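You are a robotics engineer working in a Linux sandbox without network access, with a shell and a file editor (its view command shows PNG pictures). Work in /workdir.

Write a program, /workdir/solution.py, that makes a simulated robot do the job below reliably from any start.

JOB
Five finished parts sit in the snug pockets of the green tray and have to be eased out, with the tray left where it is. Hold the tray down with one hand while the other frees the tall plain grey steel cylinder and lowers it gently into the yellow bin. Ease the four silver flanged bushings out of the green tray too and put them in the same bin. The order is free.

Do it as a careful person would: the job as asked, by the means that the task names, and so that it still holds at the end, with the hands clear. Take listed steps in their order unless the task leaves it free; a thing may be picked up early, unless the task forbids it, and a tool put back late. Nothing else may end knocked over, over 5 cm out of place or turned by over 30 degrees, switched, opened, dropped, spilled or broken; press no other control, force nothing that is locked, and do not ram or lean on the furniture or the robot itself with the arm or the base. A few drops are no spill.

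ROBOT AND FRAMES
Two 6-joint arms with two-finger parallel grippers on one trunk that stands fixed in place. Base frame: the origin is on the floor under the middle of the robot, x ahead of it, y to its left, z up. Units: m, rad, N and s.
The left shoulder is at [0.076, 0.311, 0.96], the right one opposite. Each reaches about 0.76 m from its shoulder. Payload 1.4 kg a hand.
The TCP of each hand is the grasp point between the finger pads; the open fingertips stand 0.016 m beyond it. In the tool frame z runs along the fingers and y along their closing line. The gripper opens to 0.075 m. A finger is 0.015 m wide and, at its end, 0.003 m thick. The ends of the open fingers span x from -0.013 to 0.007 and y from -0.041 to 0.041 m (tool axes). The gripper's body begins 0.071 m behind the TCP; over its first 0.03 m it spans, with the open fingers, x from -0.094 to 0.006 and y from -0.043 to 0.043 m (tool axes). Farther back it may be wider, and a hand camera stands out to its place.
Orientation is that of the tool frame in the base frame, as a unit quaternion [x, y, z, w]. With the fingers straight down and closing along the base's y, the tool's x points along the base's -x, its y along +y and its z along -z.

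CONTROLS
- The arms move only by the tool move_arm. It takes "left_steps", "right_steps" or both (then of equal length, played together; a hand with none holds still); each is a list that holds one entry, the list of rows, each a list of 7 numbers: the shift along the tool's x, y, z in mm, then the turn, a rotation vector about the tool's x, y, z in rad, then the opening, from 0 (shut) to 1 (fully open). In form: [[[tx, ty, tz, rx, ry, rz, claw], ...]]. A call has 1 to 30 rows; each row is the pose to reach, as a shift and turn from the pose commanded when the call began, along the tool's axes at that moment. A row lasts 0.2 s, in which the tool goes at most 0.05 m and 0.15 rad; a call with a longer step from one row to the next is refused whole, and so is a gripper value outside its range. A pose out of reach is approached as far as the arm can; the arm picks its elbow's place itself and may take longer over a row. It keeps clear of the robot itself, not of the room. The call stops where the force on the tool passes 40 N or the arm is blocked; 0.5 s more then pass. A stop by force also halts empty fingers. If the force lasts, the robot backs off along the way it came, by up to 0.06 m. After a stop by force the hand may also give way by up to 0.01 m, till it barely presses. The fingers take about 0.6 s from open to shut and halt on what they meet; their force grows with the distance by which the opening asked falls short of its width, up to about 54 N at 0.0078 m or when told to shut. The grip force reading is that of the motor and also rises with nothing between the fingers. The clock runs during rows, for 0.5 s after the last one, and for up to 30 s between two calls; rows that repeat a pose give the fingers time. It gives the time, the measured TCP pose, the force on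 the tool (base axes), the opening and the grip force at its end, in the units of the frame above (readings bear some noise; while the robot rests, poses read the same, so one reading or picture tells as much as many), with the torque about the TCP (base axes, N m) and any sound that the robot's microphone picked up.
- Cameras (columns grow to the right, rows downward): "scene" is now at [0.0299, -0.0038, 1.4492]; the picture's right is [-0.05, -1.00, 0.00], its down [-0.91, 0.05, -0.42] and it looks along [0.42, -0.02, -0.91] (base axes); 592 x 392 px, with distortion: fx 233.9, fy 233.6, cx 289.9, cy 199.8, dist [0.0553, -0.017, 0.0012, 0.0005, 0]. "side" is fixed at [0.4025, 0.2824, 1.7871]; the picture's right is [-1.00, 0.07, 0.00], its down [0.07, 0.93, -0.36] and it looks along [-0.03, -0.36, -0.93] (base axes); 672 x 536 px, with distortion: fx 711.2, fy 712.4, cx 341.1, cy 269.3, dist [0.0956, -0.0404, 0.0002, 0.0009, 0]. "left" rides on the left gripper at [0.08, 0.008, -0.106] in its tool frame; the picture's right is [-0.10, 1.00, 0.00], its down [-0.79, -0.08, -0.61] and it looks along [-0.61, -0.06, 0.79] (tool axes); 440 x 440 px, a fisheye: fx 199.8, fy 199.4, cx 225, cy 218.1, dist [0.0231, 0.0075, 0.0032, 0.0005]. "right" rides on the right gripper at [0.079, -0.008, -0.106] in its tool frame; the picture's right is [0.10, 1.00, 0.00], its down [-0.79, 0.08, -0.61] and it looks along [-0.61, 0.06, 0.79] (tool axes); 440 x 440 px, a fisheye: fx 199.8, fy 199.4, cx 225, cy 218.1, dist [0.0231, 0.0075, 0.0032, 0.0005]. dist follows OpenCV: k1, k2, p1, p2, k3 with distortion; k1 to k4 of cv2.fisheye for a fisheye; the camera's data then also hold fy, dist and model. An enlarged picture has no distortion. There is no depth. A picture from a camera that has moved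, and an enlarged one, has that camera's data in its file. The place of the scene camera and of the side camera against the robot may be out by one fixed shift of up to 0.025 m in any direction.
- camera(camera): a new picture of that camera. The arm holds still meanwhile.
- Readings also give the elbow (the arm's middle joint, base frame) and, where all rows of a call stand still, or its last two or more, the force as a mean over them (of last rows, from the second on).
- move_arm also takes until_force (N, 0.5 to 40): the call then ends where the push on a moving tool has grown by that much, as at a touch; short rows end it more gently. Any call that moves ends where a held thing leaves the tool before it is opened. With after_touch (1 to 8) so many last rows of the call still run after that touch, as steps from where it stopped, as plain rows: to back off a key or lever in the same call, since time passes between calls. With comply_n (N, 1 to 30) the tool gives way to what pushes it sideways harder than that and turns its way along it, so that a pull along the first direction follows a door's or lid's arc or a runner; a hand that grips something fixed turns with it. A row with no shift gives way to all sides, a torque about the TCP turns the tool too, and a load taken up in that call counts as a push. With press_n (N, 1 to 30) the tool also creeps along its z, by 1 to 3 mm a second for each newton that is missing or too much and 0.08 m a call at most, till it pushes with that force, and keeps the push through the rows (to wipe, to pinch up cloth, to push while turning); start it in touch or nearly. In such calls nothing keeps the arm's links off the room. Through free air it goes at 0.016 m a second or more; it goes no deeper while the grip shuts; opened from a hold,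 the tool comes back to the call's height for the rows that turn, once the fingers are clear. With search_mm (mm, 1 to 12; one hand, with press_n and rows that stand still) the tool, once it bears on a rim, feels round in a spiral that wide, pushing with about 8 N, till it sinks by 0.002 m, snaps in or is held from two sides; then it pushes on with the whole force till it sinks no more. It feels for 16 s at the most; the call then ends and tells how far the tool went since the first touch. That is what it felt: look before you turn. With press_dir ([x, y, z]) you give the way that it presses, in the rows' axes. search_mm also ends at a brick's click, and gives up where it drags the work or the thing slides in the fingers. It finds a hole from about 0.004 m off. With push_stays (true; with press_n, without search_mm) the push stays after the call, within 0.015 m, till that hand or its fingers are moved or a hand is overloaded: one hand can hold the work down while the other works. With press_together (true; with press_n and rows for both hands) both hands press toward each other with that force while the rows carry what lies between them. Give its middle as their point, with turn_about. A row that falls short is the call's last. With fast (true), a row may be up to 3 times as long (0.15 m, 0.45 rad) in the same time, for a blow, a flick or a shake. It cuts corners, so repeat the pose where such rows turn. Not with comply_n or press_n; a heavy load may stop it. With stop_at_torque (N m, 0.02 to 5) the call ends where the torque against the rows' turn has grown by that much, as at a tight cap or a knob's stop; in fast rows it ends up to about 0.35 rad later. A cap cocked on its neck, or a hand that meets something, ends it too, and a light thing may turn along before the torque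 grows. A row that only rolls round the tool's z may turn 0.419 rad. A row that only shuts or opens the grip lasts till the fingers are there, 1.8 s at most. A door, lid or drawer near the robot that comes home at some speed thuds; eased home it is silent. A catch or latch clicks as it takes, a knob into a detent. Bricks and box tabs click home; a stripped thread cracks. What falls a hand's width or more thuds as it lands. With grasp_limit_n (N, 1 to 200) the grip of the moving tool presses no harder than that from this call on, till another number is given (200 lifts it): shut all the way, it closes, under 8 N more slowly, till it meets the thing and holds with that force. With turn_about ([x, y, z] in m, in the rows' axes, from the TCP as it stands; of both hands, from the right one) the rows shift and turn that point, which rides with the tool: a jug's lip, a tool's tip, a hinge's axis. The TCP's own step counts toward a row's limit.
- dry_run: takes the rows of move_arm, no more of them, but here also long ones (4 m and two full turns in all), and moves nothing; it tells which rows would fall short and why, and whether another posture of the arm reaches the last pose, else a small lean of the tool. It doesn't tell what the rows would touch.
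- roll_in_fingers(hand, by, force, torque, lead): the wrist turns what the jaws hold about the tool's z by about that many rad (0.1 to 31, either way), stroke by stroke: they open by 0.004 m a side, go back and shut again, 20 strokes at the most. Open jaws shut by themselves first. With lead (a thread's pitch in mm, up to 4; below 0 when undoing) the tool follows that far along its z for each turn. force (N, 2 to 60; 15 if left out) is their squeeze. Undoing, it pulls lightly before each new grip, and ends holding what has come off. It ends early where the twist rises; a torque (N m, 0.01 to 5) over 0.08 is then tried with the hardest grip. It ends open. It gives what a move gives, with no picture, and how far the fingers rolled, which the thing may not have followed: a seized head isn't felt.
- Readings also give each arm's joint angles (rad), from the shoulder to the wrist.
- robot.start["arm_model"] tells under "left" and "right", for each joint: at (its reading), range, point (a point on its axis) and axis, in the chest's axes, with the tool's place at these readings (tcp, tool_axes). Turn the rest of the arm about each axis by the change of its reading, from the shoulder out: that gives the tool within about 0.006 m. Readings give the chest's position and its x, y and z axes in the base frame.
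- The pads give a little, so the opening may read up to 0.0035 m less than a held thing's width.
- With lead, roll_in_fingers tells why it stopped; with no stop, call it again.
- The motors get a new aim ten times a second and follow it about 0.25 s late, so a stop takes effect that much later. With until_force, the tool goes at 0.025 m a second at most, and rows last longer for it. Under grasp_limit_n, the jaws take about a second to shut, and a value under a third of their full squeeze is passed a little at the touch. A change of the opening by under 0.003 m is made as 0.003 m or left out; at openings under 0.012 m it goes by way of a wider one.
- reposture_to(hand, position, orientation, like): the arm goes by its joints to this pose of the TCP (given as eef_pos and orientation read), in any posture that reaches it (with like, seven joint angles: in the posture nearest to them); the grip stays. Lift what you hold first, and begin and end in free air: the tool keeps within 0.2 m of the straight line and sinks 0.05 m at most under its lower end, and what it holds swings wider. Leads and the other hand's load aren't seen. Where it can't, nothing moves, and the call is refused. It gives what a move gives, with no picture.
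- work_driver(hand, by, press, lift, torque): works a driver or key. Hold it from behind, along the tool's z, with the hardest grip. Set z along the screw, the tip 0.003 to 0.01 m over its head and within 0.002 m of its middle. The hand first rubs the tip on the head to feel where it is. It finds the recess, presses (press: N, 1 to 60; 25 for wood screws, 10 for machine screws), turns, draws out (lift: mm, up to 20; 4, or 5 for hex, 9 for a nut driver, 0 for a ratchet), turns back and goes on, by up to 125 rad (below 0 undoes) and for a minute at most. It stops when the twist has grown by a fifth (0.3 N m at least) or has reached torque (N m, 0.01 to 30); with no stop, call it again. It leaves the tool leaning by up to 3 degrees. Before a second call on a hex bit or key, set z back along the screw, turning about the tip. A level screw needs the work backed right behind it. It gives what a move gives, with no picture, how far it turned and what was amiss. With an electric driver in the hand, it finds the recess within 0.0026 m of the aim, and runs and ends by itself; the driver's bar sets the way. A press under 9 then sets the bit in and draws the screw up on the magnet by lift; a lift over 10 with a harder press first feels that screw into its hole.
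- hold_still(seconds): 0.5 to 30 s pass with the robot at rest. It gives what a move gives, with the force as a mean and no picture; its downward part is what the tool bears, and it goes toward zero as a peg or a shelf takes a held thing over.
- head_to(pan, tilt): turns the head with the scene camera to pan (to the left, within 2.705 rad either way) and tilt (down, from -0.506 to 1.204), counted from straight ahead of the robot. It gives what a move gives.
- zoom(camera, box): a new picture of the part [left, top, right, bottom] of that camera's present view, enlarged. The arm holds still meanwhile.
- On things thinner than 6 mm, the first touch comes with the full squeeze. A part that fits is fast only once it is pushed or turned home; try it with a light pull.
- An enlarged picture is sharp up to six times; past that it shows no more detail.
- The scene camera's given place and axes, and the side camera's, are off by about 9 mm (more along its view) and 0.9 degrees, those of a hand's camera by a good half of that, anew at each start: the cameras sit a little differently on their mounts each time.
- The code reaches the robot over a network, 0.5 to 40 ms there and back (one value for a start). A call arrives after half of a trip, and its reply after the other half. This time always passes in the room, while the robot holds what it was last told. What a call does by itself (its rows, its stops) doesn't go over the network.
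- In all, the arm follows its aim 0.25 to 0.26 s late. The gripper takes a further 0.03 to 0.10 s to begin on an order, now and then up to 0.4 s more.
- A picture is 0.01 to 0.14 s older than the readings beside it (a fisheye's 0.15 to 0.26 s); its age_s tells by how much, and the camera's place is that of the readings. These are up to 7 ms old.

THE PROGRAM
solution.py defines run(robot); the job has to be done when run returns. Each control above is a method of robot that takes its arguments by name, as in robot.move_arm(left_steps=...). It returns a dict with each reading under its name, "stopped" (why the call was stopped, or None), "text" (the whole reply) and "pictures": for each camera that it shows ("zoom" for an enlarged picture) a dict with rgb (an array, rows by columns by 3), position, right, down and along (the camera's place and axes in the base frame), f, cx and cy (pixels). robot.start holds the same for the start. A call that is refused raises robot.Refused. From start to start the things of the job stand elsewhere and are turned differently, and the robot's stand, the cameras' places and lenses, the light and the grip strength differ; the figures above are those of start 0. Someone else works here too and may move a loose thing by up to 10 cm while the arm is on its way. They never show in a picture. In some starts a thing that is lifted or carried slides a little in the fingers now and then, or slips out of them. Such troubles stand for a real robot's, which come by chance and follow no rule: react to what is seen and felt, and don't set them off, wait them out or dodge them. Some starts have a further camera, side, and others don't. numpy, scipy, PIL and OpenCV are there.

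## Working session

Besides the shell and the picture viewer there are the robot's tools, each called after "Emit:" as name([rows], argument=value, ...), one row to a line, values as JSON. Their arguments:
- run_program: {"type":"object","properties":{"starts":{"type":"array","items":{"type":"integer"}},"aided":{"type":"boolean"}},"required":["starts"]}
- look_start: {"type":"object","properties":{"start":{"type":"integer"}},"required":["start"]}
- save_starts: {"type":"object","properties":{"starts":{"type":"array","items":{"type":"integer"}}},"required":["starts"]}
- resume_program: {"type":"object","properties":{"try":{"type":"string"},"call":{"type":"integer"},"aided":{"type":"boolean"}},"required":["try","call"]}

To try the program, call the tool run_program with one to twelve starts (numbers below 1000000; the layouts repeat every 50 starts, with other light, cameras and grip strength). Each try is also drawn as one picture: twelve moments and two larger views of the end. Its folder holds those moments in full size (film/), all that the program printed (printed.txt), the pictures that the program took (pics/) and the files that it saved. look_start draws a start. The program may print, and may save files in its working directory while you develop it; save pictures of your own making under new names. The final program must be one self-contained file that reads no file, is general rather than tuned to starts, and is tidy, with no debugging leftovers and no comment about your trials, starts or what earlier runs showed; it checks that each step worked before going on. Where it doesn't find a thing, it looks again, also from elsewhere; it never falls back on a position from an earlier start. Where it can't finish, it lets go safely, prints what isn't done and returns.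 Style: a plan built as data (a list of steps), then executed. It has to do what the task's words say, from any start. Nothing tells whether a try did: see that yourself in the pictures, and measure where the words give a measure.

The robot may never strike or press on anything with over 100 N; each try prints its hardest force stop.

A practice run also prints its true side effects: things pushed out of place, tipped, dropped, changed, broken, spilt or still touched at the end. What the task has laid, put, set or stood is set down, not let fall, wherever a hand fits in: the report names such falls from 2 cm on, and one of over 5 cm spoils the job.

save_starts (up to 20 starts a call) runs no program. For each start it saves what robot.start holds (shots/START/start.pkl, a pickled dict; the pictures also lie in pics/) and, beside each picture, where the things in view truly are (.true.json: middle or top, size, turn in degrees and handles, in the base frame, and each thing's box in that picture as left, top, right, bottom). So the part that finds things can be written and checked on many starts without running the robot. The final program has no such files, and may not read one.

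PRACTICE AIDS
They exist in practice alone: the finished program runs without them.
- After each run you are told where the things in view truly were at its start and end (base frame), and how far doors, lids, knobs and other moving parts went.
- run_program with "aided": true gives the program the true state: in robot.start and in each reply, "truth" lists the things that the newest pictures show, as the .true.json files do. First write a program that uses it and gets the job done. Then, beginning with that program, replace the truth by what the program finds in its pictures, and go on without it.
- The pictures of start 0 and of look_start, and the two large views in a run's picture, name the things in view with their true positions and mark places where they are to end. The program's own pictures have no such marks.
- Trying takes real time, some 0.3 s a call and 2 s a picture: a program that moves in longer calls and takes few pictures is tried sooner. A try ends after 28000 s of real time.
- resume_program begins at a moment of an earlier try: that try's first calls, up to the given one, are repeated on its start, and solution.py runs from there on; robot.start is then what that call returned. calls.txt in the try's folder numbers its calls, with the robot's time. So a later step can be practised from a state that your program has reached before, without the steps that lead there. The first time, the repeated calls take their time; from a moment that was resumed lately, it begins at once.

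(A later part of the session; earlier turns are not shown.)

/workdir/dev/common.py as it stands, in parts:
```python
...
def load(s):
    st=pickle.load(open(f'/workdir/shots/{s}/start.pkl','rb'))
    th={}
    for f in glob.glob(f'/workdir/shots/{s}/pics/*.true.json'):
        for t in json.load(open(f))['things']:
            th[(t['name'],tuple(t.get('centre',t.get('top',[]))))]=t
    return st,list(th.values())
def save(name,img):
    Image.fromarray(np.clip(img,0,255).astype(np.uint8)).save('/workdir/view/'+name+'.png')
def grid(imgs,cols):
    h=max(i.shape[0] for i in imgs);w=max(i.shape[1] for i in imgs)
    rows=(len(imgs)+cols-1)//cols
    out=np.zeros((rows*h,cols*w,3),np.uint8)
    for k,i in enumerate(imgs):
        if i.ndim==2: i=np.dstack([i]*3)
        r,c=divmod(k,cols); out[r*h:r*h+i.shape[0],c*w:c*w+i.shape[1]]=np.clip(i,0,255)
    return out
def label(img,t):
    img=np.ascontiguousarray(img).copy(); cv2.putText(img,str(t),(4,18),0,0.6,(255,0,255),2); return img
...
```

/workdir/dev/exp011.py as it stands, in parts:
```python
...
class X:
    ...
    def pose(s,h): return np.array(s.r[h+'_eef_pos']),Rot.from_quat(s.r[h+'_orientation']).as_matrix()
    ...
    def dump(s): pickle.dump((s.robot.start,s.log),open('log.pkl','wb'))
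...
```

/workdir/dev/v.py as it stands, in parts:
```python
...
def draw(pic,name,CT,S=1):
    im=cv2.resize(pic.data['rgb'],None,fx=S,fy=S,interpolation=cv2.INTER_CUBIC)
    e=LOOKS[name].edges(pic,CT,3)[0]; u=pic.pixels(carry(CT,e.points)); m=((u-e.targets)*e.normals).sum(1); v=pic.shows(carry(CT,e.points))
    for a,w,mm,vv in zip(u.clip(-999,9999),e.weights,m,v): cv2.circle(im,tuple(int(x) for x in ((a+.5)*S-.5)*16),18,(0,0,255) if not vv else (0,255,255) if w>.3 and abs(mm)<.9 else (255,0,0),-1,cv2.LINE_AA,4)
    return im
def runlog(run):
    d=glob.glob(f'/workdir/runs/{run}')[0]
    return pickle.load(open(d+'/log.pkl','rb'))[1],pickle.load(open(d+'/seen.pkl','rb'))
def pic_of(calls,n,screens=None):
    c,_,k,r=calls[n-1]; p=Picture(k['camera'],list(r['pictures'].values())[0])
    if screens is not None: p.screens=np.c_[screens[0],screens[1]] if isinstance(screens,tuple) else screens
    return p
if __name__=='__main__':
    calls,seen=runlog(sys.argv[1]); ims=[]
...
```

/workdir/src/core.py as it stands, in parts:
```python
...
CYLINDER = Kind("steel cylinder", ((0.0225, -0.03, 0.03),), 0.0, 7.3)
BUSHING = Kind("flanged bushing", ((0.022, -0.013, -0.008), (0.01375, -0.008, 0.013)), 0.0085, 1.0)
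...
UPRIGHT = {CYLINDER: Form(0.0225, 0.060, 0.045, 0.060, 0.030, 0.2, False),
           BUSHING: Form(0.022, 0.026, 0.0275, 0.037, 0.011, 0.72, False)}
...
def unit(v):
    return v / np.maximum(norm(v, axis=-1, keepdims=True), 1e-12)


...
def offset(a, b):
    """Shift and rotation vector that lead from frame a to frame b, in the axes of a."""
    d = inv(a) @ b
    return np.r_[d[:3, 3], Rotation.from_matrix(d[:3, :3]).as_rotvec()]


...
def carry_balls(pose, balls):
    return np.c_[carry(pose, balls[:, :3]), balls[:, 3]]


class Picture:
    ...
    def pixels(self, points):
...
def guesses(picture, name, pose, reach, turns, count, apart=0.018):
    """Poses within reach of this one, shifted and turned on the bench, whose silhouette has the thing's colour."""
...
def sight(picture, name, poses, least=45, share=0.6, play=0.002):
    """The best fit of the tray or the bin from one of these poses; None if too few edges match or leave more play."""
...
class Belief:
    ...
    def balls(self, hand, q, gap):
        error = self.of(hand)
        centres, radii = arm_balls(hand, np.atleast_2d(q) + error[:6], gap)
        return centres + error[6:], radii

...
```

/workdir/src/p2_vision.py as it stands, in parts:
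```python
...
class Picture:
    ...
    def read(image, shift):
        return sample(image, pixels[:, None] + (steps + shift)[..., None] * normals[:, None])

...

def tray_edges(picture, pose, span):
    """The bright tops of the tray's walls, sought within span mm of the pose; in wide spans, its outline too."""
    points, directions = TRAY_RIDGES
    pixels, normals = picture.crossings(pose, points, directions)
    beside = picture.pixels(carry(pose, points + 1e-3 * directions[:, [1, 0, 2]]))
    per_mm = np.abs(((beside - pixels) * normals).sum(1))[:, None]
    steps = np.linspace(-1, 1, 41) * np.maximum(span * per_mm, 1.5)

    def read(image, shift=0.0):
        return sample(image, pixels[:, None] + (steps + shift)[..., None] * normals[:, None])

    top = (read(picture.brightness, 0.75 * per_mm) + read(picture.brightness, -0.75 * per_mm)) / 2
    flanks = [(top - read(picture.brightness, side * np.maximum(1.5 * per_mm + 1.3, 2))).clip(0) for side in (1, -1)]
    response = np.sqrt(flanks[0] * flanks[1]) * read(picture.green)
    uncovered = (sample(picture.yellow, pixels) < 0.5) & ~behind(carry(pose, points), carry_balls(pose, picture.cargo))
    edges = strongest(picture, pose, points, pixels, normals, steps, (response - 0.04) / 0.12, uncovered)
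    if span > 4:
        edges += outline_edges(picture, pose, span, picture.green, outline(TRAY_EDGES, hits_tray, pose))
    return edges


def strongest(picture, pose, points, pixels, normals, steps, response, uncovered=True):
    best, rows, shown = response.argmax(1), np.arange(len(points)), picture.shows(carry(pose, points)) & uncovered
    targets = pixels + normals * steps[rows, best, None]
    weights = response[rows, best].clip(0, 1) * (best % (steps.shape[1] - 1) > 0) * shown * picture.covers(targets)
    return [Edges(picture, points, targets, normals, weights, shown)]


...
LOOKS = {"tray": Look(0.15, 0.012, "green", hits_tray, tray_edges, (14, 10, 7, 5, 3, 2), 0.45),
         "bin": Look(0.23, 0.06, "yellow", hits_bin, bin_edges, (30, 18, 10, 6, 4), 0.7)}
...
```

```bash
cd /workdir/dev; python v.py 040_start334 "cam=='right' and name=='tray' and call<75" 4; grep "ROUTE\|SETB" ../runs/040_start334/dbg.txt | cut -c1-150 | head -8;  grep "ROUTE\|SETB" ../runs/040_start384/dbg.txt | cut -c1-150 | head -6; echo; grep "ROUTE\|SETB\|LOC\|right_eef_pos\|PUT\|refine [23]" ../runs/040_start351/dbg.txt | cut -c1-170 | awk '!/refine/ || $4>0.3' | head -30
```

```text
 32 ROUTE steel cylinder tray | left tray [75.8 25.2  4. ] tilt 25 side -24 cost 6.7 | right tray [ 75.8 -25.2   4. ] tilt 55 side 0 cost 9.5 | right 
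 52 SETBACK the right hand does not see the tray or the bin
 54 ROUTE steel cylinder tray | left tray [75.8 25.2  4. ] tilt 25 side -24 cost 2.8 | right tray [ 75.8 -25.2   4. ] tilt 55 side 0 cost 12.6 | right
 58 SETBACK the right hand does not see the tray or the bin
 60 ROUTE steel cylinder tray | left tray [75.8 25.2  4. ] tilt 25 side -24 cost 2.8 | right tray [ 75.8 -25.2   4. ] tilt 55 side 0 cost 15.6 | right
 64 SETBACK the right hand does not see the tray or the bin
 95 ROUTE steel cylinder tray | left tray [75.8 25.2  4. ] tilt 25 side -24 cost 6.8 | right tray [ 75.8 -25.2   4. ] tilt 55 side 0 cost 18.4 | right
113 SETBACK the right hand does not see the tray or the bin
 31 ROUTE steel cylinder tray | left tray [75.8 25.2  4. ] tilt 25 side -24 cost 6.6 | right tray [ 75.8 -25.2   4. ] tilt 55 side 0 cost 9.4 | right 
 51 SETBACK the right hand does not see the tray or the bin
 53 ROUTE steel cylinder tray | left tray [75.8 25.2  4. ] tilt 25 side -24 cost 2.7 | right tray [ 75.8 -25.2   4. ] tilt 55 side 0 cost 12.4 | right
 57 SETBACK the right hand does not see the tray or the bin
 59 ROUTE steel cylinder tray | left tray [75.8 25.2  4. ] tilt 25 side -24 cost 2.7 | right tray [ 75.8 -25.2   4. ] tilt 55 side 0 cost 15.4 | right
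 94 ROUTE flanged bushing tray | right tray [ 75.8 -25.2   4. ] tilt 52 side 35 cost 6.2 | left tray [25.2 25.2  4. ] tilt 20 side 0 cost 2.4 | left b

 28 ROUTE steel cylinder tray | left tray [-75.8 -25.2   4. ] tilt 25 side 0 cost 2.2 | right tray [ 75.8 -25.2   4. ] tilt -10 side 0 cost 0.6 | right bin [ 0. 79.  4.] 
right_eef_pos: [0.4008, 0.0223, 0.8539]
 51 SETBACK the steel cylinder slipped out of the right hand
 73    refine 3 0.34 [445.1  74.6 736. ] [-17. -94.  30.]
 73    refine 3 0.33 [460.9 101.9 701.3] [-41. -11.  90.]
 73    refine 3 0.32 [429.8  97.6 724.9] [-97.   9.  24.]
 73    refine 3 0.34 [444.7  76.  734.2] [ 11.  95. -30.]
 73    refine 3 0.34 [445.1  74.7 736. ] [-17. -94.  30.]
 74 ROUTE steel cylinder tray 8.8s
 74 ROUTE flanged bushing tray 10.1s
 74 ROUTE flanged bushing tray | left tray [-75.8 -25.2   4. ] tilt 52 side -45 cost 5.3 | right tray [-25.2 -25.2   4. ] tilt 0 side 0 cost 3.5 | right bin [ 0. 79.  4.]
116 PUT flanged bushing right bin [ 0. 79.  4.] tilt 0 lean 10 cost 1.1 margin 18.3 believed [-0.5 78.5 17. ]
117 ROUTE steel cylinder tray 6.0s
117 ROUTE flanged bushing tray 8.2s
117 ROUTE flanged bushing tray 7.7s
117 ROUTE flanged bushing tray | left tray [-75.8 -25.2   4. ] tilt 52 side -45 cost 1.1 | right tray [-75.8  25.2   4. ] tilt 40 side 0 cost 3.2 | right bin [  0. -84.  
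146 PUT flanged bushing right bin [  0. -84.   4.] tilt 40 lean 0 cost 1.5 margin 14.3 believed [  1.9 -87.5  17. ]
147 ROUTE steel cylinder tray 6.1s
147 ROUTE flanged bushing tray 7.5s
147 ROUTE flanged bushing tray 7.0s
147 ROUTE steel cylinder tray | left tray [-75.8 -25.2   4. ] tilt 52 side -45 cost 0.2 | right tray [ 4.2 20.4 -1.8] tilt 40 side -0 cost 4.0 | right bin [  0.  -18.8   
159 SETBACK the right hand missed the steel cylinder
183    refine 3 0.33 [455.   96.  715.3] [-47. -27.  84.]
183    refine 3 0.35 [444.4  75.8 733.1] [-15. -96.  23.]
183    refine 3 0.31 [448.6  71.5 724.9] [-21.  90.  39.]
183    refine 3 0.34 [450.4  85.3 723.4] [-16. -93.  32.]
183    refine 3 0.31 [429.   87.3 760.3] [-46. -27.  85.]
183    refine 3 0.32 [456.9  59.9 711.7] [-49. -45.  75.]
183    refine 3 0.35 [444.4  75.7 733.1] [-15. -96.  23.]
183    refine 3 0.31 [452.1  62.6 718.1] [-11.  96.  24.]
```

View /workdir/view/a.png

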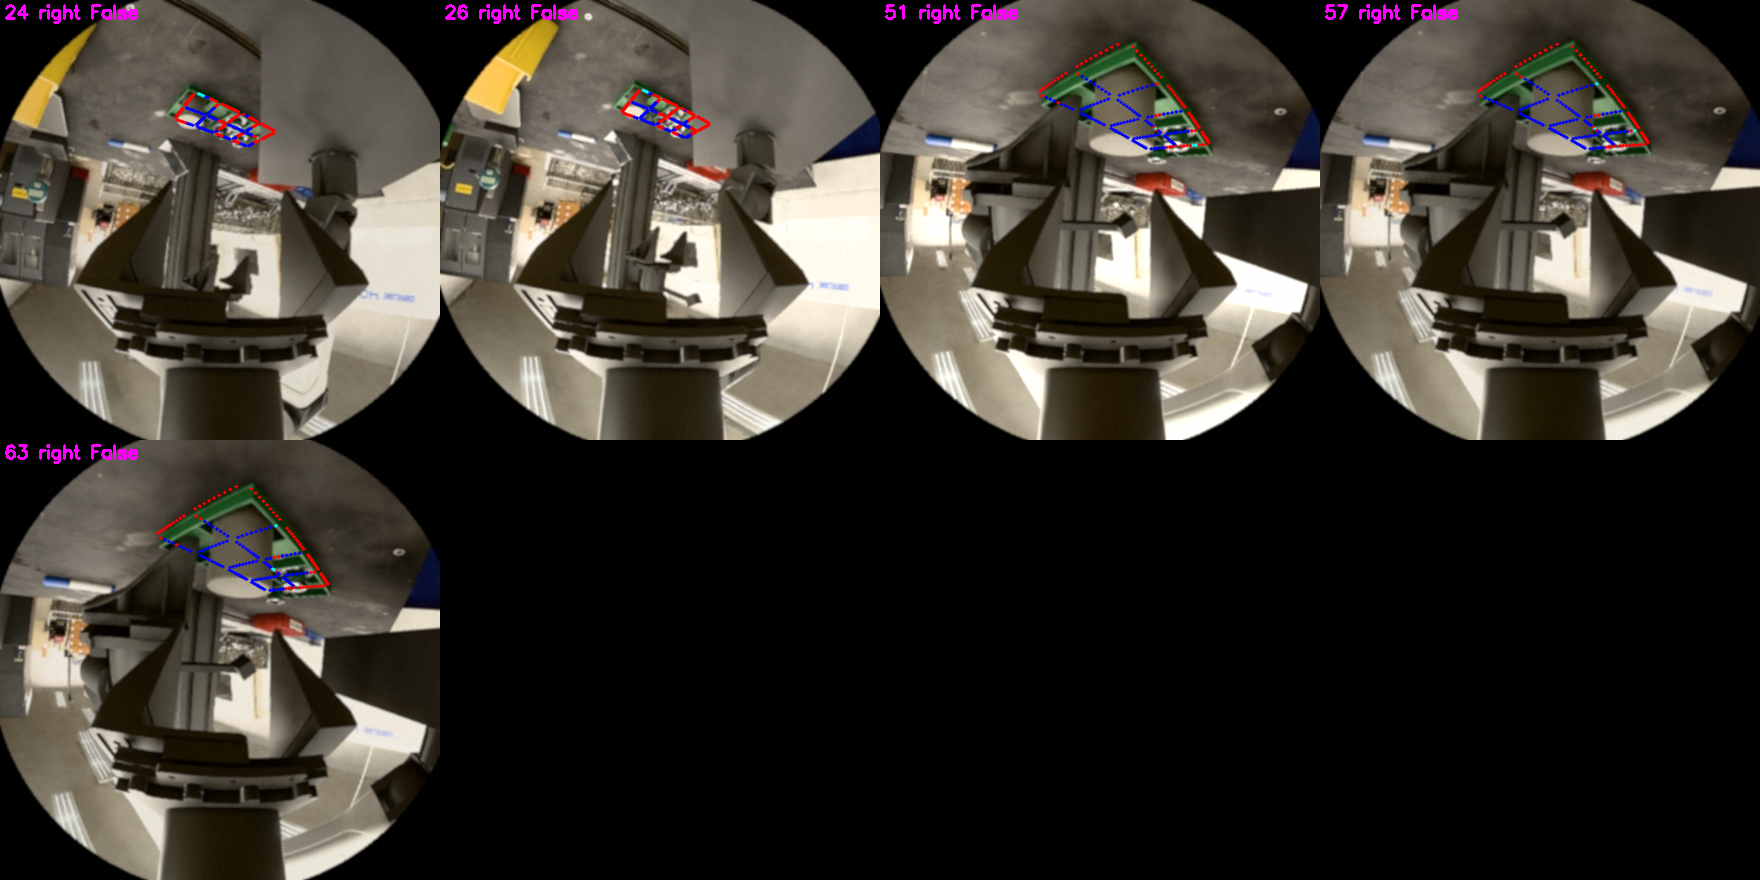

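```bash
cd /workdir/dev; cat > g2.py <<'EOF'
from v import *
ims=[]
for run,ns in (('040_start334',(24,26,51,63)),('040_start384',(24,26,50,56,62))):
  calls,seen=runlog(run)
  for e in seen:
    if e['call'] in ns and e['name']=='tray':
        p=pic_of(calls,e['call'],e['screens'])
        T=e['world']@e['after']
        p.cargo=carry_balls(inv(T),np.array([np.r_[m+a*UPRIGHT[k].height*s,UPRIGHT[k].width*.55] for n,on,m,a in e['parts'] for k in [CYLINDER if n[0]=='s' else BUSHING] for s in (-.1,.25)]))
        near=[e['before']]+guesses(p,'tray',e['before'],.03,np.radians([-5,0,5]),1)
        for g in near:
            s=sight(p,'tray',[g],least=1,share=0,play=1)
            if s: print(run[-3:],e['call'],e['ok'],s.matched,'%.2f %.1f'%(s.share,1000*np.linalg.eigvalsh(inv(s.cover)[:2,:2])[0]**-.5), offset(e['before'],s.pose)*1000)
        s=sight(p,'tray',near,least=1,share=0,play=1)
        im=draw(p,'tray',s.pose,3); c=(p.pixels(s.pose[:3,3])*3).astype(int); ims.append(label(im[max(0,c[1]-260):c[1]+130,c[0]-290:c[0]+290].copy(),f"{run[-3:]} {e['call']}"))
save('a',grid([ims[i] for i in (0,2,-3)],3))
EOF
python g2.py
```

```text
334 24 False 30 0.41 1.3 [ 16.    5.3   1.7  -0.6  21.5 -58.6]
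334 24 False 28 0.38 1.3 [ 16.3   5.    2.2   2.3  19.5 -60.2]
334 26 False 33 0.41 1.2 [ 18.9   3.1   0.1  -6.6  18.4 -56.7]
334 26 False 33 0.41 1.2 [ 19.1   3.7  -0.2  -5.   16.2 -61.5]
334 51 False 20 0.43 1.4 [-18.1   8.7  -2.6   4.6 -21.2 -21.9]
334 51 False 26 0.55 1.3 [-10.   -0.1  10.9  -3.5  22.1   5.6]
334 63 False 20 0.43 1.5 [-12.8   4.7   3.6   0.2  -2.9 -10.5]
334 63 False 21 0.43 1.5 [-15.2   6.3   1.1  -0.1  -0.4  -9.3]
384 50 False 28 0.64 0.7 [-6.  13.4 -0.8 26.6  8.3 -5.9]
384 50 False 18 0.56 1.6 [-21.8  15.2  -4.4   3.6 -21.7 -29.3]
384 56 False 28 0.72 0.7 [ -7.4  13.9  -3.1  22.1  -1.9 -13. ]
384 56 False 19 0.58 1.8 [-23.2  16.3  -7.1   8.5 -27.6 -34.9]
384 62 True 33 0.80 0.7 [ -5.7  14.1  -1.5  21.9   5.  -10.2]
384 62 True 18 0.58 1.7 [-21.4  16.2  -4.8   6.7 -21.7 -28.8]
```

View /workdir/view/a.png

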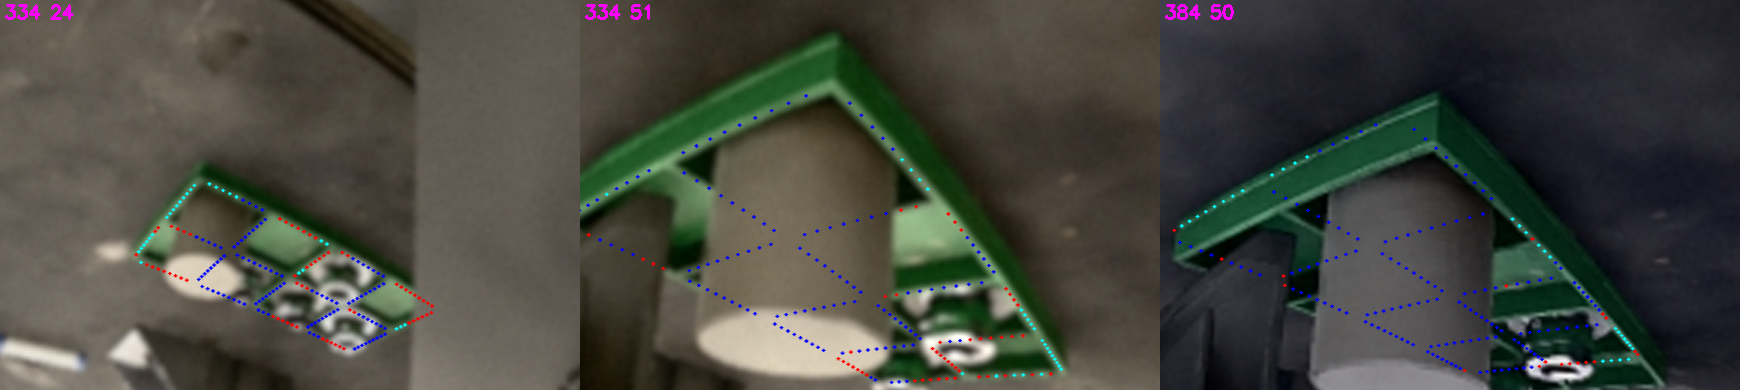

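```bash
cd /workdir/dev; cat > t20.py <<'EOF'
from v import *
old_behind=behind
def deep_behind(points, balls):
    along = np.minimum(unit(points) @ balls[:, :3].T, norm(points, axis=-1, keepdims=True)).clip(0)
    return (along * (2 * unit(points) @ balls[:, :3].T - along) > np.abs(balls ** 2 @ [1, 1, 1, -1])).any(-1)
src=open('../src/p2_vision.py').read(); te=src[src.index('def tray_edges'):src.index('def strongest')]
def variant(deep,few):
    global behind
    behind=deep_behind if deep else old_behind
    exec(te.replace('if span > 4:',f'if span > 4 or edges[0].shown.sum() < {few}:'),globals()); LOOKS['tray']=LOOKS['tray']._replace(edges=tray_edges)
def prep(calls,e):
    p=pic_of(calls,e['call'],e['screens']); T=e['world']@e['before']
    p.cargo=carry_balls(inv(T),np.array([np.r_[m+a*UPRIGHT[k].height*s,UPRIGHT[k].width*.55] for n,on,m,a in e['parts'] if on!='bin' for k in [CYLINDER if n[0]=='s' else BUSHING] for s in (-.1,.25)]).reshape(-1,4)); return p
V=[(0,0),(1,0),(1,100)]
if __name__=='__main__':
  out=[]
  for d in sorted(glob.glob('/workdir/runs/03[6-9]_*')+glob.glob('/workdir/runs/040_*'))[int(sys.argv[1])::2]:
    calls,seen=runlog(d[14:])
    for e in seen:
        if e['name']=='tray' and e['mount'] is not None and e['parts']:
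            eye=inv(e['before'])[:3,3]
            if norm(eye)>.3: continue
            p=prep(calls,e); variant(0,0); n0=tray_edges(p,e['before'],3)[0].shown.sum()
            if n0>110 and e['call']%5: continue
            row=dict(run=d[14:],call=e['call'],ok=e['ok'],eye=eye,n0=n0,after=(inv(e['after'])@inv(e['mount']))[:3,3],before=(inv(e['before'])@inv(e['mount']))[:3,3],v=[])
            for v in V:
                variant(*v)
                near=[e['before']]+guesses(p,'tray',e['before'],.03,np.radians([-5,0,5]),1)
                s=sight(p,'tray',near,least=0,share=0,play=1)
                row['v'].append((s.matched,s.share,1000*np.linalg.eigvalsh(inv(s.cover)[:2,:2])[0]**-.5,(inv(s.pose)@inv(e['mount']))[:3,3],s.pose))
            out.append(row)
  pickle.dump(out,open(f't20_{sys.argv[1]}.pkl','wb'))
EOF
export OMP_NUM_THREADS=1 OPENBLAS_NUM_THREADS=1; time (python t20.py 0 & python t20.py 1; wait)
cat > t21.py <<'EOF'
from v import *
R=pickle.load(open('t20_0.pkl','rb'))+pickle.load(open('t20_1.pkl','rb'))
for lo,hi in ((0,55),(55,70),(70,85),(85,100),(100,300)):
    S=[r for r in R if lo<=r['n0']<hi]; print(lo,hi,len(S))
    for i in range(len(R[0]['v'])):
        ok=[r for r in S if r['v'][i][0]>=20 and r['v'][i][1]>=.72 and r['v'][i][2]<5 or r['v'][i][0]>=45 and r['v'][i][1]>=.6]
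        dev=np.array([(r['v'][i][3]-r['after'])*1000 for r in ok if r['ok']])
        print('   ',i,len(ok),'share',np.percentile([r['v'][i][1]*100 for r in S],[5,25,50]),'dev mean',dev.mean(0),'norm',np.percentile(norm(dev,axis=1),[50,90,100]))
EOF
python t21.py
```

```text
0 55 46
    0 19 share [0. 0. 0.] dev mean [0.1 0.8 0.2] norm [1.2 3.1 3.6]
    1 19 share [0. 0. 0.] dev mean [0.1 0.8 0.2] norm [1.2 3.1 3.6]
    2 20 share [0. 0. 0.] dev mean [-0.1  0.6 -0.2] norm [1.8 2.6 4.6]
55 70 18
    0 17 share [80.1 88.3 90.7] dev mean [ 0.1 -0.1  0. ] norm [0.3 0.8 1.1]
    1 17 share [79.1 88.3 90.7] dev mean [ 0.1 -0.1  0.1] norm [0.3 0.8 1.1]
    2 17 share [62.1 70.2 75.1] dev mean [0.1 0.2 0.2] norm [0.7 1.9 2.4]
70 85 56
    0 47 share [44.4 79.  90.9] dev mean [ 0.1 -0.1  0.1] norm [0.4 0.9 7.3]
    1 47 share [44.4 77.  91.1] dev mean [ 0.1 -0.1  0. ] norm [0.4 0.9 2.4]
    2 50 share [48.5 70.3 75.5] dev mean [0.4 0.3 0.8] norm [ 1.5  2.9 23.9]
85 100 83
    0 83 share [76.8 83.4 90.9] dev mean [-0.  -0.  -0.2] norm [0.3 1.  1.9]
    1 83 share [76.8 83.4 90.6] dev mean [-0.  -0.  -0.2] norm [0.4 1.  1.9]
    2 83 share [67.3 72.  77.5] dev mean [-0.1  0.   0.6] norm [0.7 2.9 8.1]
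100 300 311
    0 311 share [82.9 89.1 92.9] dev mean [-0. -0. -0.] norm [0.2 0.6 2.2]
    1 311 share [82.8 89.1 92.7] dev mean [-0. -0. -0.] norm [0.1 0.5 2.2]
    2 311 share [80.8 88.3 92.4] dev mean [-0. -0.  0.] norm [0.2 0.6 5.3]
real	2m10.961s
user	3m49.764s
sys	0m2.797s
```

```bash
cd /workdir/dev; cat > t22.py <<'EOF'
from v import *
R=pickle.load(open('t20_0.pkl','rb'))+pickle.load(open('t20_1.pkl','rb'))
for r in sorted(R,key=lambda r:r['run']):
    if r['n0']>5 and (r['n0']<55 or min(v[1] for v in r['v'][:2])<.72):
        print(r['run'][2]+r['run'][-3:],r['call'],int(r['ok']),(r['eye']*1000).astype(int),r['n0'],*[f"| {v[0]} {v[1]:.2f} {v[2]:.1f} {((v[3]-r['before'])*1000).round().astype(int)}" for v in r['v']])
EOF
python t22.py
```

```text
6308 35 1 [155 114 103] 90 | 63 0.68 0.5 [ 0 -1  0] | 63 0.68 0.5 [ 0 -1  0] | 107 0.64 0.5 [1 1 1]
7313 45 1 [215 -25 112] 45 | 36 0.92 0.7 [ 1 -2 -4] | 36 0.92 0.7 [ 1 -2 -4] | 92 0.88 0.5 [ 1 -3 -4]
7313 48 1 [215 -25  85] 42 | 41 0.95 0.7 [-2 -2 -1] | 41 0.95 0.7 [-2 -2 -1] | 81 0.90 0.6 [-2 -2 -1]
7314 54 1 [-217   23   97] 43 | 38 0.88 0.7 [0 0 0] | 38 0.88 0.7 [0 0 0] | 65 0.76 0.6 [ 1  2 -1]
7316 50 1 [ 116 -158  125] 84 | 58 0.69 0.5 [0 0 1] | 58 0.69 0.5 [0 0 1] | 121 0.70 0.5 [-1 -2  2]
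7318 120 1 [-62  58 270] 21 | 21 1.00 0.9 [1 4 2] | 21 1.00 0.9 [1 4 2] | 47 0.98 0.6 [0 3 0]
7318 180 0 [-63  56 270] 20 | 17 1.00 1.4 [-1  2  0] | 17 1.00 1.4 [-1  2  0] | 39 0.97 0.8 [-1  3  1]
7318 428 1 [-61  58 271] 21 | 21 1.00 0.9 [0 4 3] | 21 1.00 0.9 [0 4 3] | 46 1.00 0.6 [-1  3  1]
7318 488 1 [-61  58 270] 21 | 21 1.00 0.8 [0 1 0] | 21 1.00 0.8 [0 1 0] | 48 1.00 0.6 [ 0  1 -1]
7318 548 1 [-62  58 270] 21 | 21 1.00 0.9 [0 4 3] | 21 1.00 0.9 [0 4 3] | 47 1.00 0.6 [-1  2  1]
7318 625 1 [-63  57 269] 20 | 20 1.00 1.0 [0 2 0] | 20 1.00 1.0 [0 2 0] | 44 1.00 0.6 [0 4 3]
7318 685 1 [-61  58 270] 21 | 20 1.00 1.1 [-1  3  0] | 20 1.00 1.1 [-1  3  0] | 45 0.98 0.6 [-2  4  1]
7318 745 1 [-62  59 270] 21 | 21 1.00 0.9 [0 5 3] | 21 1.00 0.9 [0 5 3] | 45 0.98 0.6 [-1  5  1]
8313 45 1 [-214   24  113] 45 | 36 0.90 0.7 [ 0  4 -4] | 36 0.90 0.7 [ 0  4 -4] | 92 0.88 0.5 [ 0  4 -4]
8313 48 1 [-214   25   86] 42 | 39 0.95 0.7 [ 1  3 -2] | 39 0.95 0.7 [ 1  3 -2] | 80 0.92 0.6 [ 0  3 -2]
8316 50 1 [ 115 -158  127] 84 | 55 0.70 0.5 [0 0 0] | 55 0.70 0.5 [0 0 0] | 125 0.74 0.5 [ 0 -2  2]
8316 99 1 [ 114 -156  151] 101 | 70 0.70 0.5 [ 0  0 -1] | 70 0.70 0.5 [ 0  0 -1] | 70 0.70 0.5 [ 0  0 -1]
8322 50 1 [206  -2  89] 50 | 47 0.87 0.6 [-2  0  0] | 47 0.87 0.6 [-2  0  0] | 98 0.84 0.5 [-3 -1  0]
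8323 56 1 [-147  103  217] 103 | 74 0.72 0.5 [-1 -2  3] | 74 0.72 0.5 [-1 -2  3] | 103 0.61 0.5 [-4 -4  5]
9338 45 1 [209 -18 105] 45 | 34 0.92 0.7 [ 4  0 -4] | 34 0.92 0.7 [ 4  0 -4] | 89 0.90 0.6 [ 5 -2 -5]
9338 48 1 [210 -18  80] 42 | 41 1.00 0.7 [0 0 0] | 41 1.00 0.7 [0 0 0] | 76 0.89 0.6 [ 1 -1  0]
0334 51 0 [ 174 -108  118] 78 | 26 0.55 1.3 [ 7 -1 -9] | 26 0.55 1.3 [ 7 -1 -9] | 77 0.65 0.6 [11 -2 -7]
0334 57 0 [ 174 -107  117] 72 | 25 0.56 2.7 [ 9  0 -9] | 25 0.56 2.7 [ 9  0 -9] | 66 0.54 0.6 [10 -3 -5]
0334 63 0 [ 174 -108  116] 74 | 21 0.43 1.5 [16 -5 -1] | 21 0.43 1.5 [16 -5 -1] | 62 0.52 0.6 [10  0 -8]
0334 112 0 [ 175 -107  119] 72 | 24 0.56 0.7 [10 -9  4] | 24 0.55 0.7 [10 -9  4] | 66 0.52 0.6 [11 -3 -8]
0334 141 0 [  97 -151  117] 82 | 25 0.44 2.0 [ 17 -14   1] | 25 0.44 2.0 [ 17 -14   1] | 41 0.35 0.7 [10 -9 -4]
0334 188 0 [  95 -151  118] 81 | 25 0.45 1.5 [14 -8 -1] | 25 0.45 1.5 [14 -8 -1] | 38 0.33 0.7 [ 14 -10   1]
0334 194 0 [  97 -153  113] 76 | 24 0.41 1.1 [18 -7 -5] | 24 0.41 1.1 [18 -7 -5] | 48 0.39 0.6 [12 -6 -5]
0343 49 1 [206 -31  98] 42 | 37 0.90 0.6 [1 1 1] | 37 0.90 0.6 [1 1 1] | 74 0.87 0.5 [0 0 0]
0346 50 1 [208 -21 103] 45 | 41 0.95 0.6 [-1  0  0] | 42 0.98 0.6 [-1  0 -1] | 77 0.86 0.5 [-1  0 -1]
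0348 49 1 [-205   22  100] 45 | 42 0.95 0.6 [ 1  1 -1] | 42 0.95 0.6 [ 1  1 -1] | 74 0.80 0.5 [ 1  2 -2]
0349 124 1 [159 157  68] 102 | 76 0.72 0.9 [-1 -2 -1] | 76 0.72 0.9 [-1 -2 -1] | 76 0.72 0.9 [-1 -2 -1]
0351 330 1 [ -5 -67 196] 48 | 53 0.98 0.4 [ 4  1 -3] | 53 0.98 0.4 [ 4  1 -3] | 92 0.98 0.4 [ 3  2 -3]
0384 50 0 [ 186 -117  109] 74 | 28 0.64 0.7 [  5 -10   3] | 30 0.67 0.7 [ 4 -8  1] | 58 0.62 0.9 [25 -8 -1]
0384 56 0 [ 184 -116  111] 77 | 28 0.72 0.7 [  8 -10   4] | 30 0.64 0.7 [ 5 -7  1] | 66 0.70 0.8 [ 27 -11   2]
0384 65 0 [ 185 -117   84] 62 | 38 0.64 0.8 [-6  4 -5] | 38 0.64 0.8 [-6  4 -5] | 61 0.48 0.7 [-6  4 -5]
```

```bash
cd /workdir/dev; sed -i 's/    behind=deep_behind if deep else old_behind/    behind=sys.modules["v"].behind=deep_behind if deep else old_behind/' t20.py; export OMP_NUM_THREADS=1 OPENBLAS_NUM_THREADS=1; (python t20.py 0 & python t20.py 1; wait); python t21.py; python t22.py | grep "^0334\|^0384\|^7313\|^0343"
```

```text
0 55 46
    0 19 share [0. 0. 0.] dev mean [0.1 0.8 0.2] norm [1.2 3.1 3.6]
    1 19 share [0. 0. 0.] dev mean [0.1 0.8 0.2] norm [0.8 3.1 3.6]
    2 20 share [0. 0. 0.] dev mean [0.  0.6 0.1] norm [1.3 2.6 4.6]
55 70 18
    0 17 share [80.1 88.3 90.7] dev mean [ 0.1 -0.1  0. ] norm [0.3 0.8 1.1]
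    1 17 share [77.  86.9 89.1] dev mean [ 0.1 -0.1  0.1] norm [0.5 0.9 1.1]
    2 17 share [62.5 71.3 75. ] dev mean [0.2 0.1 0.2] norm [0.7 1.7 1.8]
70 85 56
    0 47 share [44.4 79.  90.9] dev mean [ 0.1 -0.1  0.1] norm [0.4 0.9 7.3]
    1 51 share [53.9 75.7 88.5] dev mean [ 0.1 -0.1  0. ] norm [0.4 0.9 2.8]
    2 50 share [48.6 69.5 76. ] dev mean [0.5 0.1 0.7] norm [ 0.9  2.6 24.9]
85 100 83
    0 83 share [76.8 83.4 90.9] dev mean [-0.  -0.  -0.2] norm [0.3 1.  1.9]
    1 83 share [72.  81.5 89.2] dev mean [ 0.   0.  -0.1] norm [0.3 0.7 1.9]
    2 83 share [68.3 79.3 84.7] dev mean [-0.1  0.   0.2] norm [0.4 1.9 7.1]
100 300 311
    0 311 share [82.9 89.1 92.9] dev mean [-0. -0. -0.] norm [0.2 0.6 2.2]
    1 311 share [81.6 87.9 91.7] dev mean [ 0. -0. -0.] norm [0.2 0.6 2. ]
    2 311 share [80.7 87.8 91.7] dev mean [-0. -0.  0.] norm [0.2 0.6 5.3]
7313 45 1 [215 -25 112] 45 | 36 0.92 0.7 [ 1 -2 -4] | 43 0.93 0.7 [ 1 -2 -4] | 97 0.88 0.5 [ 1 -3 -4]
7313 48 1 [215 -25  85] 42 | 41 0.95 0.7 [-2 -2 -1] | 51 0.94 0.7 [-2 -2 -1] | 82 0.82 0.6 [-1 -1  0]
0334 51 0 [ 174 -108  118] 78 | 26 0.55 1.3 [ 7 -1 -9] | 50 0.66 0.7 [  7   0 -10] | 97 0.65 0.6 [10 -1 -9]
0334 57 0 [ 174 -107  117] 72 | 25 0.56 2.7 [ 9  0 -9] | 50 0.68 0.7 [  6   0 -10] | 80 0.52 0.6 [  8   1 -10]
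0334 63 0 [ 174 -108  116] 74 | 21 0.43 1.5 [16 -5 -1] | 53 0.72 0.7 [  6   0 -10] | 85 0.58 0.6 [  9   0 -10]
0334 112 0 [ 175 -107  119] 72 | 24 0.56 0.7 [10 -9  4] | 49 0.68 0.7 [  7  -1 -11] | 81 0.54 0.6 [10 -2 -9]
0334 141 0 [  97 -151  117] 82 | 25 0.44 2.0 [ 17 -14   1] | 26 0.38 1.8 [ 18 -12  -2] | 42 0.33 0.7 [ 10 -10  -4]
0334 188 0 [  95 -151  118] 81 | 25 0.45 1.5 [14 -8 -1] | 26 0.38 1.1 [ 12 -11   1] | 40 0.33 0.8 [ 14 -10   1]
0334 194 0 [  97 -153  113] 76 | 24 0.41 1.1 [18 -7 -5] | 26 0.37 1.2 [19 -8 -3] | 51 0.38 0.7 [13 -6 -5]
0343 49 1 [206 -31  98] 42 | 37 0.90 0.6 [1 1 1] | 45 0.90 0.6 [1 1 1] | 81 0.85 0.5 [1 1 1]
0384 50 0 [ 186 -117  109] 74 | 28 0.64 0.7 [  5 -10   3] | 35 0.62 0.7 [ 4 -8  0] | 67 0.66 0.7 [ 28 -14   3]
0384 56 0 [ 184 -116  111] 77 | 28 0.72 0.7 [  8 -10   4] | 35 0.59 0.7 [ 4 -6  0] | 69 0.66 0.8 [ 26 -12   4]
0384 65 0 [ 185 -117   84] 62 | 38 0.64 0.8 [-6  4 -5] | 43 0.52 0.7 [-2  0 -1] | 67 0.45 0.7 [-4  2 -3]
```

```bash
cd /workdir/dev; grep -A12 " 62    learn" ../runs/040_start384/dbg.txt | cut -c1-150 | head -9; cat > t23.py <<'EOF'
from t20 import *
import t20
variant(1,0); ridge=t20.tray_edges
def outline_first(picture,pose,span):
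    e=ridge(picture,pose,span); return e[1:] if span>6 else e
ims=[]
for run,ns in (('040_start334',(24,51,141,188)),('040_start384',(24,50,56,62,65))):
  calls,seen=runlog(run)
  for e in seen:
    if e['call'] in ns and e['name']=='tray':
        p=prep(calls,e); near=[e['before']]+guesses(p,'tray',e['before'],.03,np.radians([-5,0,5]),1); txt=''; fits=[]
        for f,spans in ((ridge,(14,10,7,5,3,2)),(outline_first,(20,14,10,7,5,3,2))):
            LOOKS['tray']=LOOKS['tray']._replace(edges=f,spans=spans)
            for g in near:
                s=sight(p,'tray',[g],least=1,share=0,play=1); fits.append(s)
                txt+=f"| {s.matched} {s.share:.2f} {(((inv(s.pose)-inv(e['before']))@inv(e['mount']))[:3,3]*1000).round().astype(int)}"
        print(run[-3:],e['call'],txt); s=max(fits[2:],key=lambda s:s.matched*s.share)
        im=draw(p,'tray',s.pose,3); c=(p.pixels(s.pose[:3,3])*3).astype(int); ims.append(label(im[max(0,c[1]-260):c[1]+130,c[0]-290:c[0]+290].copy(),f"{run[-3:]} {e['call']}"))
save('a',grid([ims[i] for i in (2,-4,-1)],3))
EOF
python t23.py
```

```text
 62    learn right tray True 33 0.80 news [  5.6 -10.7   2.8] left [ 3.7 -4.   5. ] thing [-0.2  0.6  0. ]
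 63   slide right z 113.9 err [2.  0.8 4.3] defl [ 3.  2.  7. -1. -5. -0.] F [2.6, 5.0, 0.3] gap 0.06
 64   slide right z 86.9 err [ 1.5 -0.4  3.4] defl [ 2.  9. -6.  1.  2. -2.] F [-3.0, -7.6, 0.2] gap 0.06
 65    NOT SEEN right tray
 66    NOT SEEN right bin
 67   slide right z 48.9 err [ 3.1 15.3 31.7] defl [ -0.  26.  14.  47. -16. -11.] F [0.2, 1.9, 3.2] gap 0.06
 68   slide right z 48.9 err [0.2 0.7 2.4] defl [ -1.  -1.  12. -13.   2.   1.] F [0.2, 1.4, -1.1] gap 0.06
 70   slide right z 113.9 err [-0.3 -0.3 -6.8] defl [  -1.  -46.  -22. -110.   18.   -1.] F [3.5, 7.8, -6.5] gap 0.0445
 71    learn scene tray True 78 0.73 news [ -8.5 -10.5  -6.6] left [-6.7 -9.4 -6.4] thing [ 0.6 -0.   0. ]
334 24 | 32 0.36 [-9  1  1]| 33 0.36 [-8  3  0]| 32 0.36 [-9  1  1]| 32 0.36 [-8  2  0]
334 51 | 26 0.46 [21 -6  0]| 50 0.66 [  7   0 -10]| 50 0.66 [  7   0 -11]| 51 0.67 [  7   0 -11]
334 141 | 23 0.33 [  8 -12  -2]| 26 0.38 [ 18 -12  -2]| 63 0.66 [  8   2 -13]| 62 0.66 [  8   2 -13]
334 188 | 26 0.38 [ 12 -11   1]| 23 0.35 [16 -9  0]| 59 0.66 [ 11   4 -12]| 59 0.66 [ 11   3 -12]
384 50 | 35 0.62 [ 4 -8  0]| 23 0.57 [ 24 -12   2]| 56 0.80 [  5   0 -11]| 56 0.80 [  5   0 -11]
384 56 | 35 0.59 [ 4 -6  0]| 23 0.64 [ 30 -14   6]| 54 0.78 [  6   0 -11]| 55 0.76 [  6   0 -10]
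384 62 | 36 0.72 [ 3 -8  0]| 25 0.66 [ 25 -12   3]| 55 0.77 [  5   0 -11]| 52 0.75 [  4   0 -11]
384 65 | 43 0.52 [-2  0 -1]| 33 0.65 [21 -2  1]| 35 0.61 [12  3 -4]| 57 0.84 [ 4  7 -9]
```

View /workdir/view/a.png

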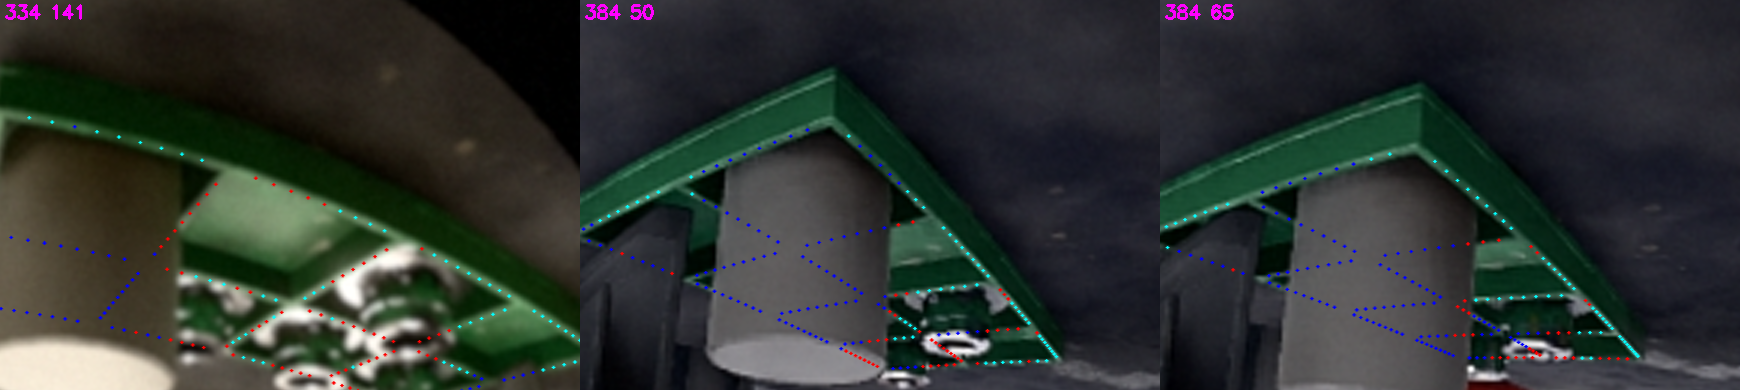

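```bash
cd /workdir/dev; cat > t24.py <<'EOF'
from t20 import *
import t20
variant(1,0); ridge=t20.tray_edges
def outline_first(picture,pose,span):
    e=ridge(picture,pose,span); return e[1:] if span>6 else e
out=[]
for d in sorted(glob.glob('/workdir/runs/03[6-9]_*')+glob.glob('/workdir/runs/040_*'))[int(sys.argv[1])::2]:
    calls,seen=runlog(d[14:])
    for e in seen:
        if e['call']%(8 if e['name']=='bin' else 5 if e['mount'] is None else 2): continue
        p=prep(calls,e); m=np.eye(4) if e['mount'] is None else e['mount']; name=e['name']
        row=dict(run=d[14:],call=e['call'],ok=e['ok'],name=name,scene=e['mount'] is None,far=norm(e['before'][:3,3])>.3,v=[])
        for deep,f,spans in ((0,ridge,(14,10,7,5,3,2)),(1,ridge,(14,10,7,5,3,2)),(1,outline_first,(20,14,10,7,5,3,2)))[:3 if name=='tray' else 2]:
            t20.behind=sys.modules['v'].behind=deep_behind if deep else old_behind
            LOOKS['tray']=LOOKS['tray']._replace(edges=f,spans=spans)
            near=[e['before']]+guesses(p,name,e['before'],.03,np.radians([-5,0,5]),1)
            s=sight(p,name,near,least=0,share=0,play=1)
            row['v'].append((s.matched,s.share,1000*np.linalg.eigvalsh(inv(s.cover)[:2,:2])[0]**-.5,1000*norm(offset(e['after'],s.pose)[:2])))
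        out.append(row)
pickle.dump(out,open(f't24_{sys.argv[1]}.pkl','wb'))
EOF
export OMP_NUM_THREADS=1 OPENBLAS_NUM_THREADS=1; time (python t24.py 0 & python t24.py 1; wait)
cat > t25.py <<'EOF'
from v import *
R=pickle.load(open('t24_0.pkl','rb'))+pickle.load(open('t24_1.pkl','rb'))
for r in R: r['v'].append(max(r['v'][1:],key=lambda v:v[0]*v[1]))
for key in sorted({(r['name'],r['scene'],bool(r['far'])) for r in R}):
    S=[r for r in R if (r['name'],r['scene'],r['far'])==key]; print(key,len(S))
    for i in range(len(S[0]['v'])-(key[0]=='bin')):
        ok=[r for r in S for v in [r['v'][i]] if v[0]>=20 and v[1]>=.72 and v[2]<(3 if key[1] else 5) or v[0]>=45 and v[1]>=.6 and v[2]<2]
        print('   ',i,len(ok),'share',np.percentile([r['v'][i][1]*100 for r in S if r['ok']],[5,25,50]),'dev',np.percentile([r['v'][i][3] for r in ok],[50,90,99,100]))
EOF
python t25.py
```

```text
('bin', False, False) 108
    0 87 share [75.5 86.9 92.1] dev [ 0.3  3.5 10.  12.6]
    1 87 share [75.2 87.4 91.8] dev [0.3 3.5 7.3 9.5]
('bin', False, True) 35
    0 29 share [89.4 92.6 97.4] dev [0.2 3.6 9.1 9.2]
    1 29 share [89.4 92.5 97.4] dev [0.2 3.6 9.1 9.2]
('bin', True, True) 220
    0 213 share [78.9 88.8 93.7] dev [ 0.7  2.   3.9 11.6]
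    1 213 share [78.9 88.8 93.7] dev [ 0.7  2.   3.9 11.6]
('tray', False, False) 654
    0 632 share [81.7 89.2 93. ] dev [0.1 0.3 1.3 6.3]
    1 633 share [80.4 88.  91.8] dev [0.1 0.3 1.2 8.8]
    2 637 share [80.6 88.  91.8] dev [ 0.1  0.3  3.1 13.1]
    3 637 share [80.6 88.1 91.9] dev [ 0.1  0.3  3.1 13.1]
('tray', False, True) 171
    0 132 share [60.3 70.6 82.2] dev [0.5 2.1 2.8 3. ]
    1 130 share [59.6 70.8 81.5] dev [0.5 1.9 2.7 3. ]
    2 131 share [60.  70.7 81.5] dev [0.5 2.  3.4 4. ]
    3 131 share [60.  70.9 81.5] dev [0.6 2.  2.7 3. ]
('tray', True, True) 349
    0 336 share [80.  90.6 94.7] dev [1.  1.9 2.8 3. ]
    1 336 share [80.  90.8 94.7] dev [1.  1.9 2.8 3. ]
    2 335 share [80.4 90.8 94.8] dev [1.  2.  2.8 3. ]
    3 336 share [80.4 90.8 94.8] dev [1.  1.9 2.8 3. ]
real	5m0.180s
user	9m38.449s
sys	0m2.621s
```

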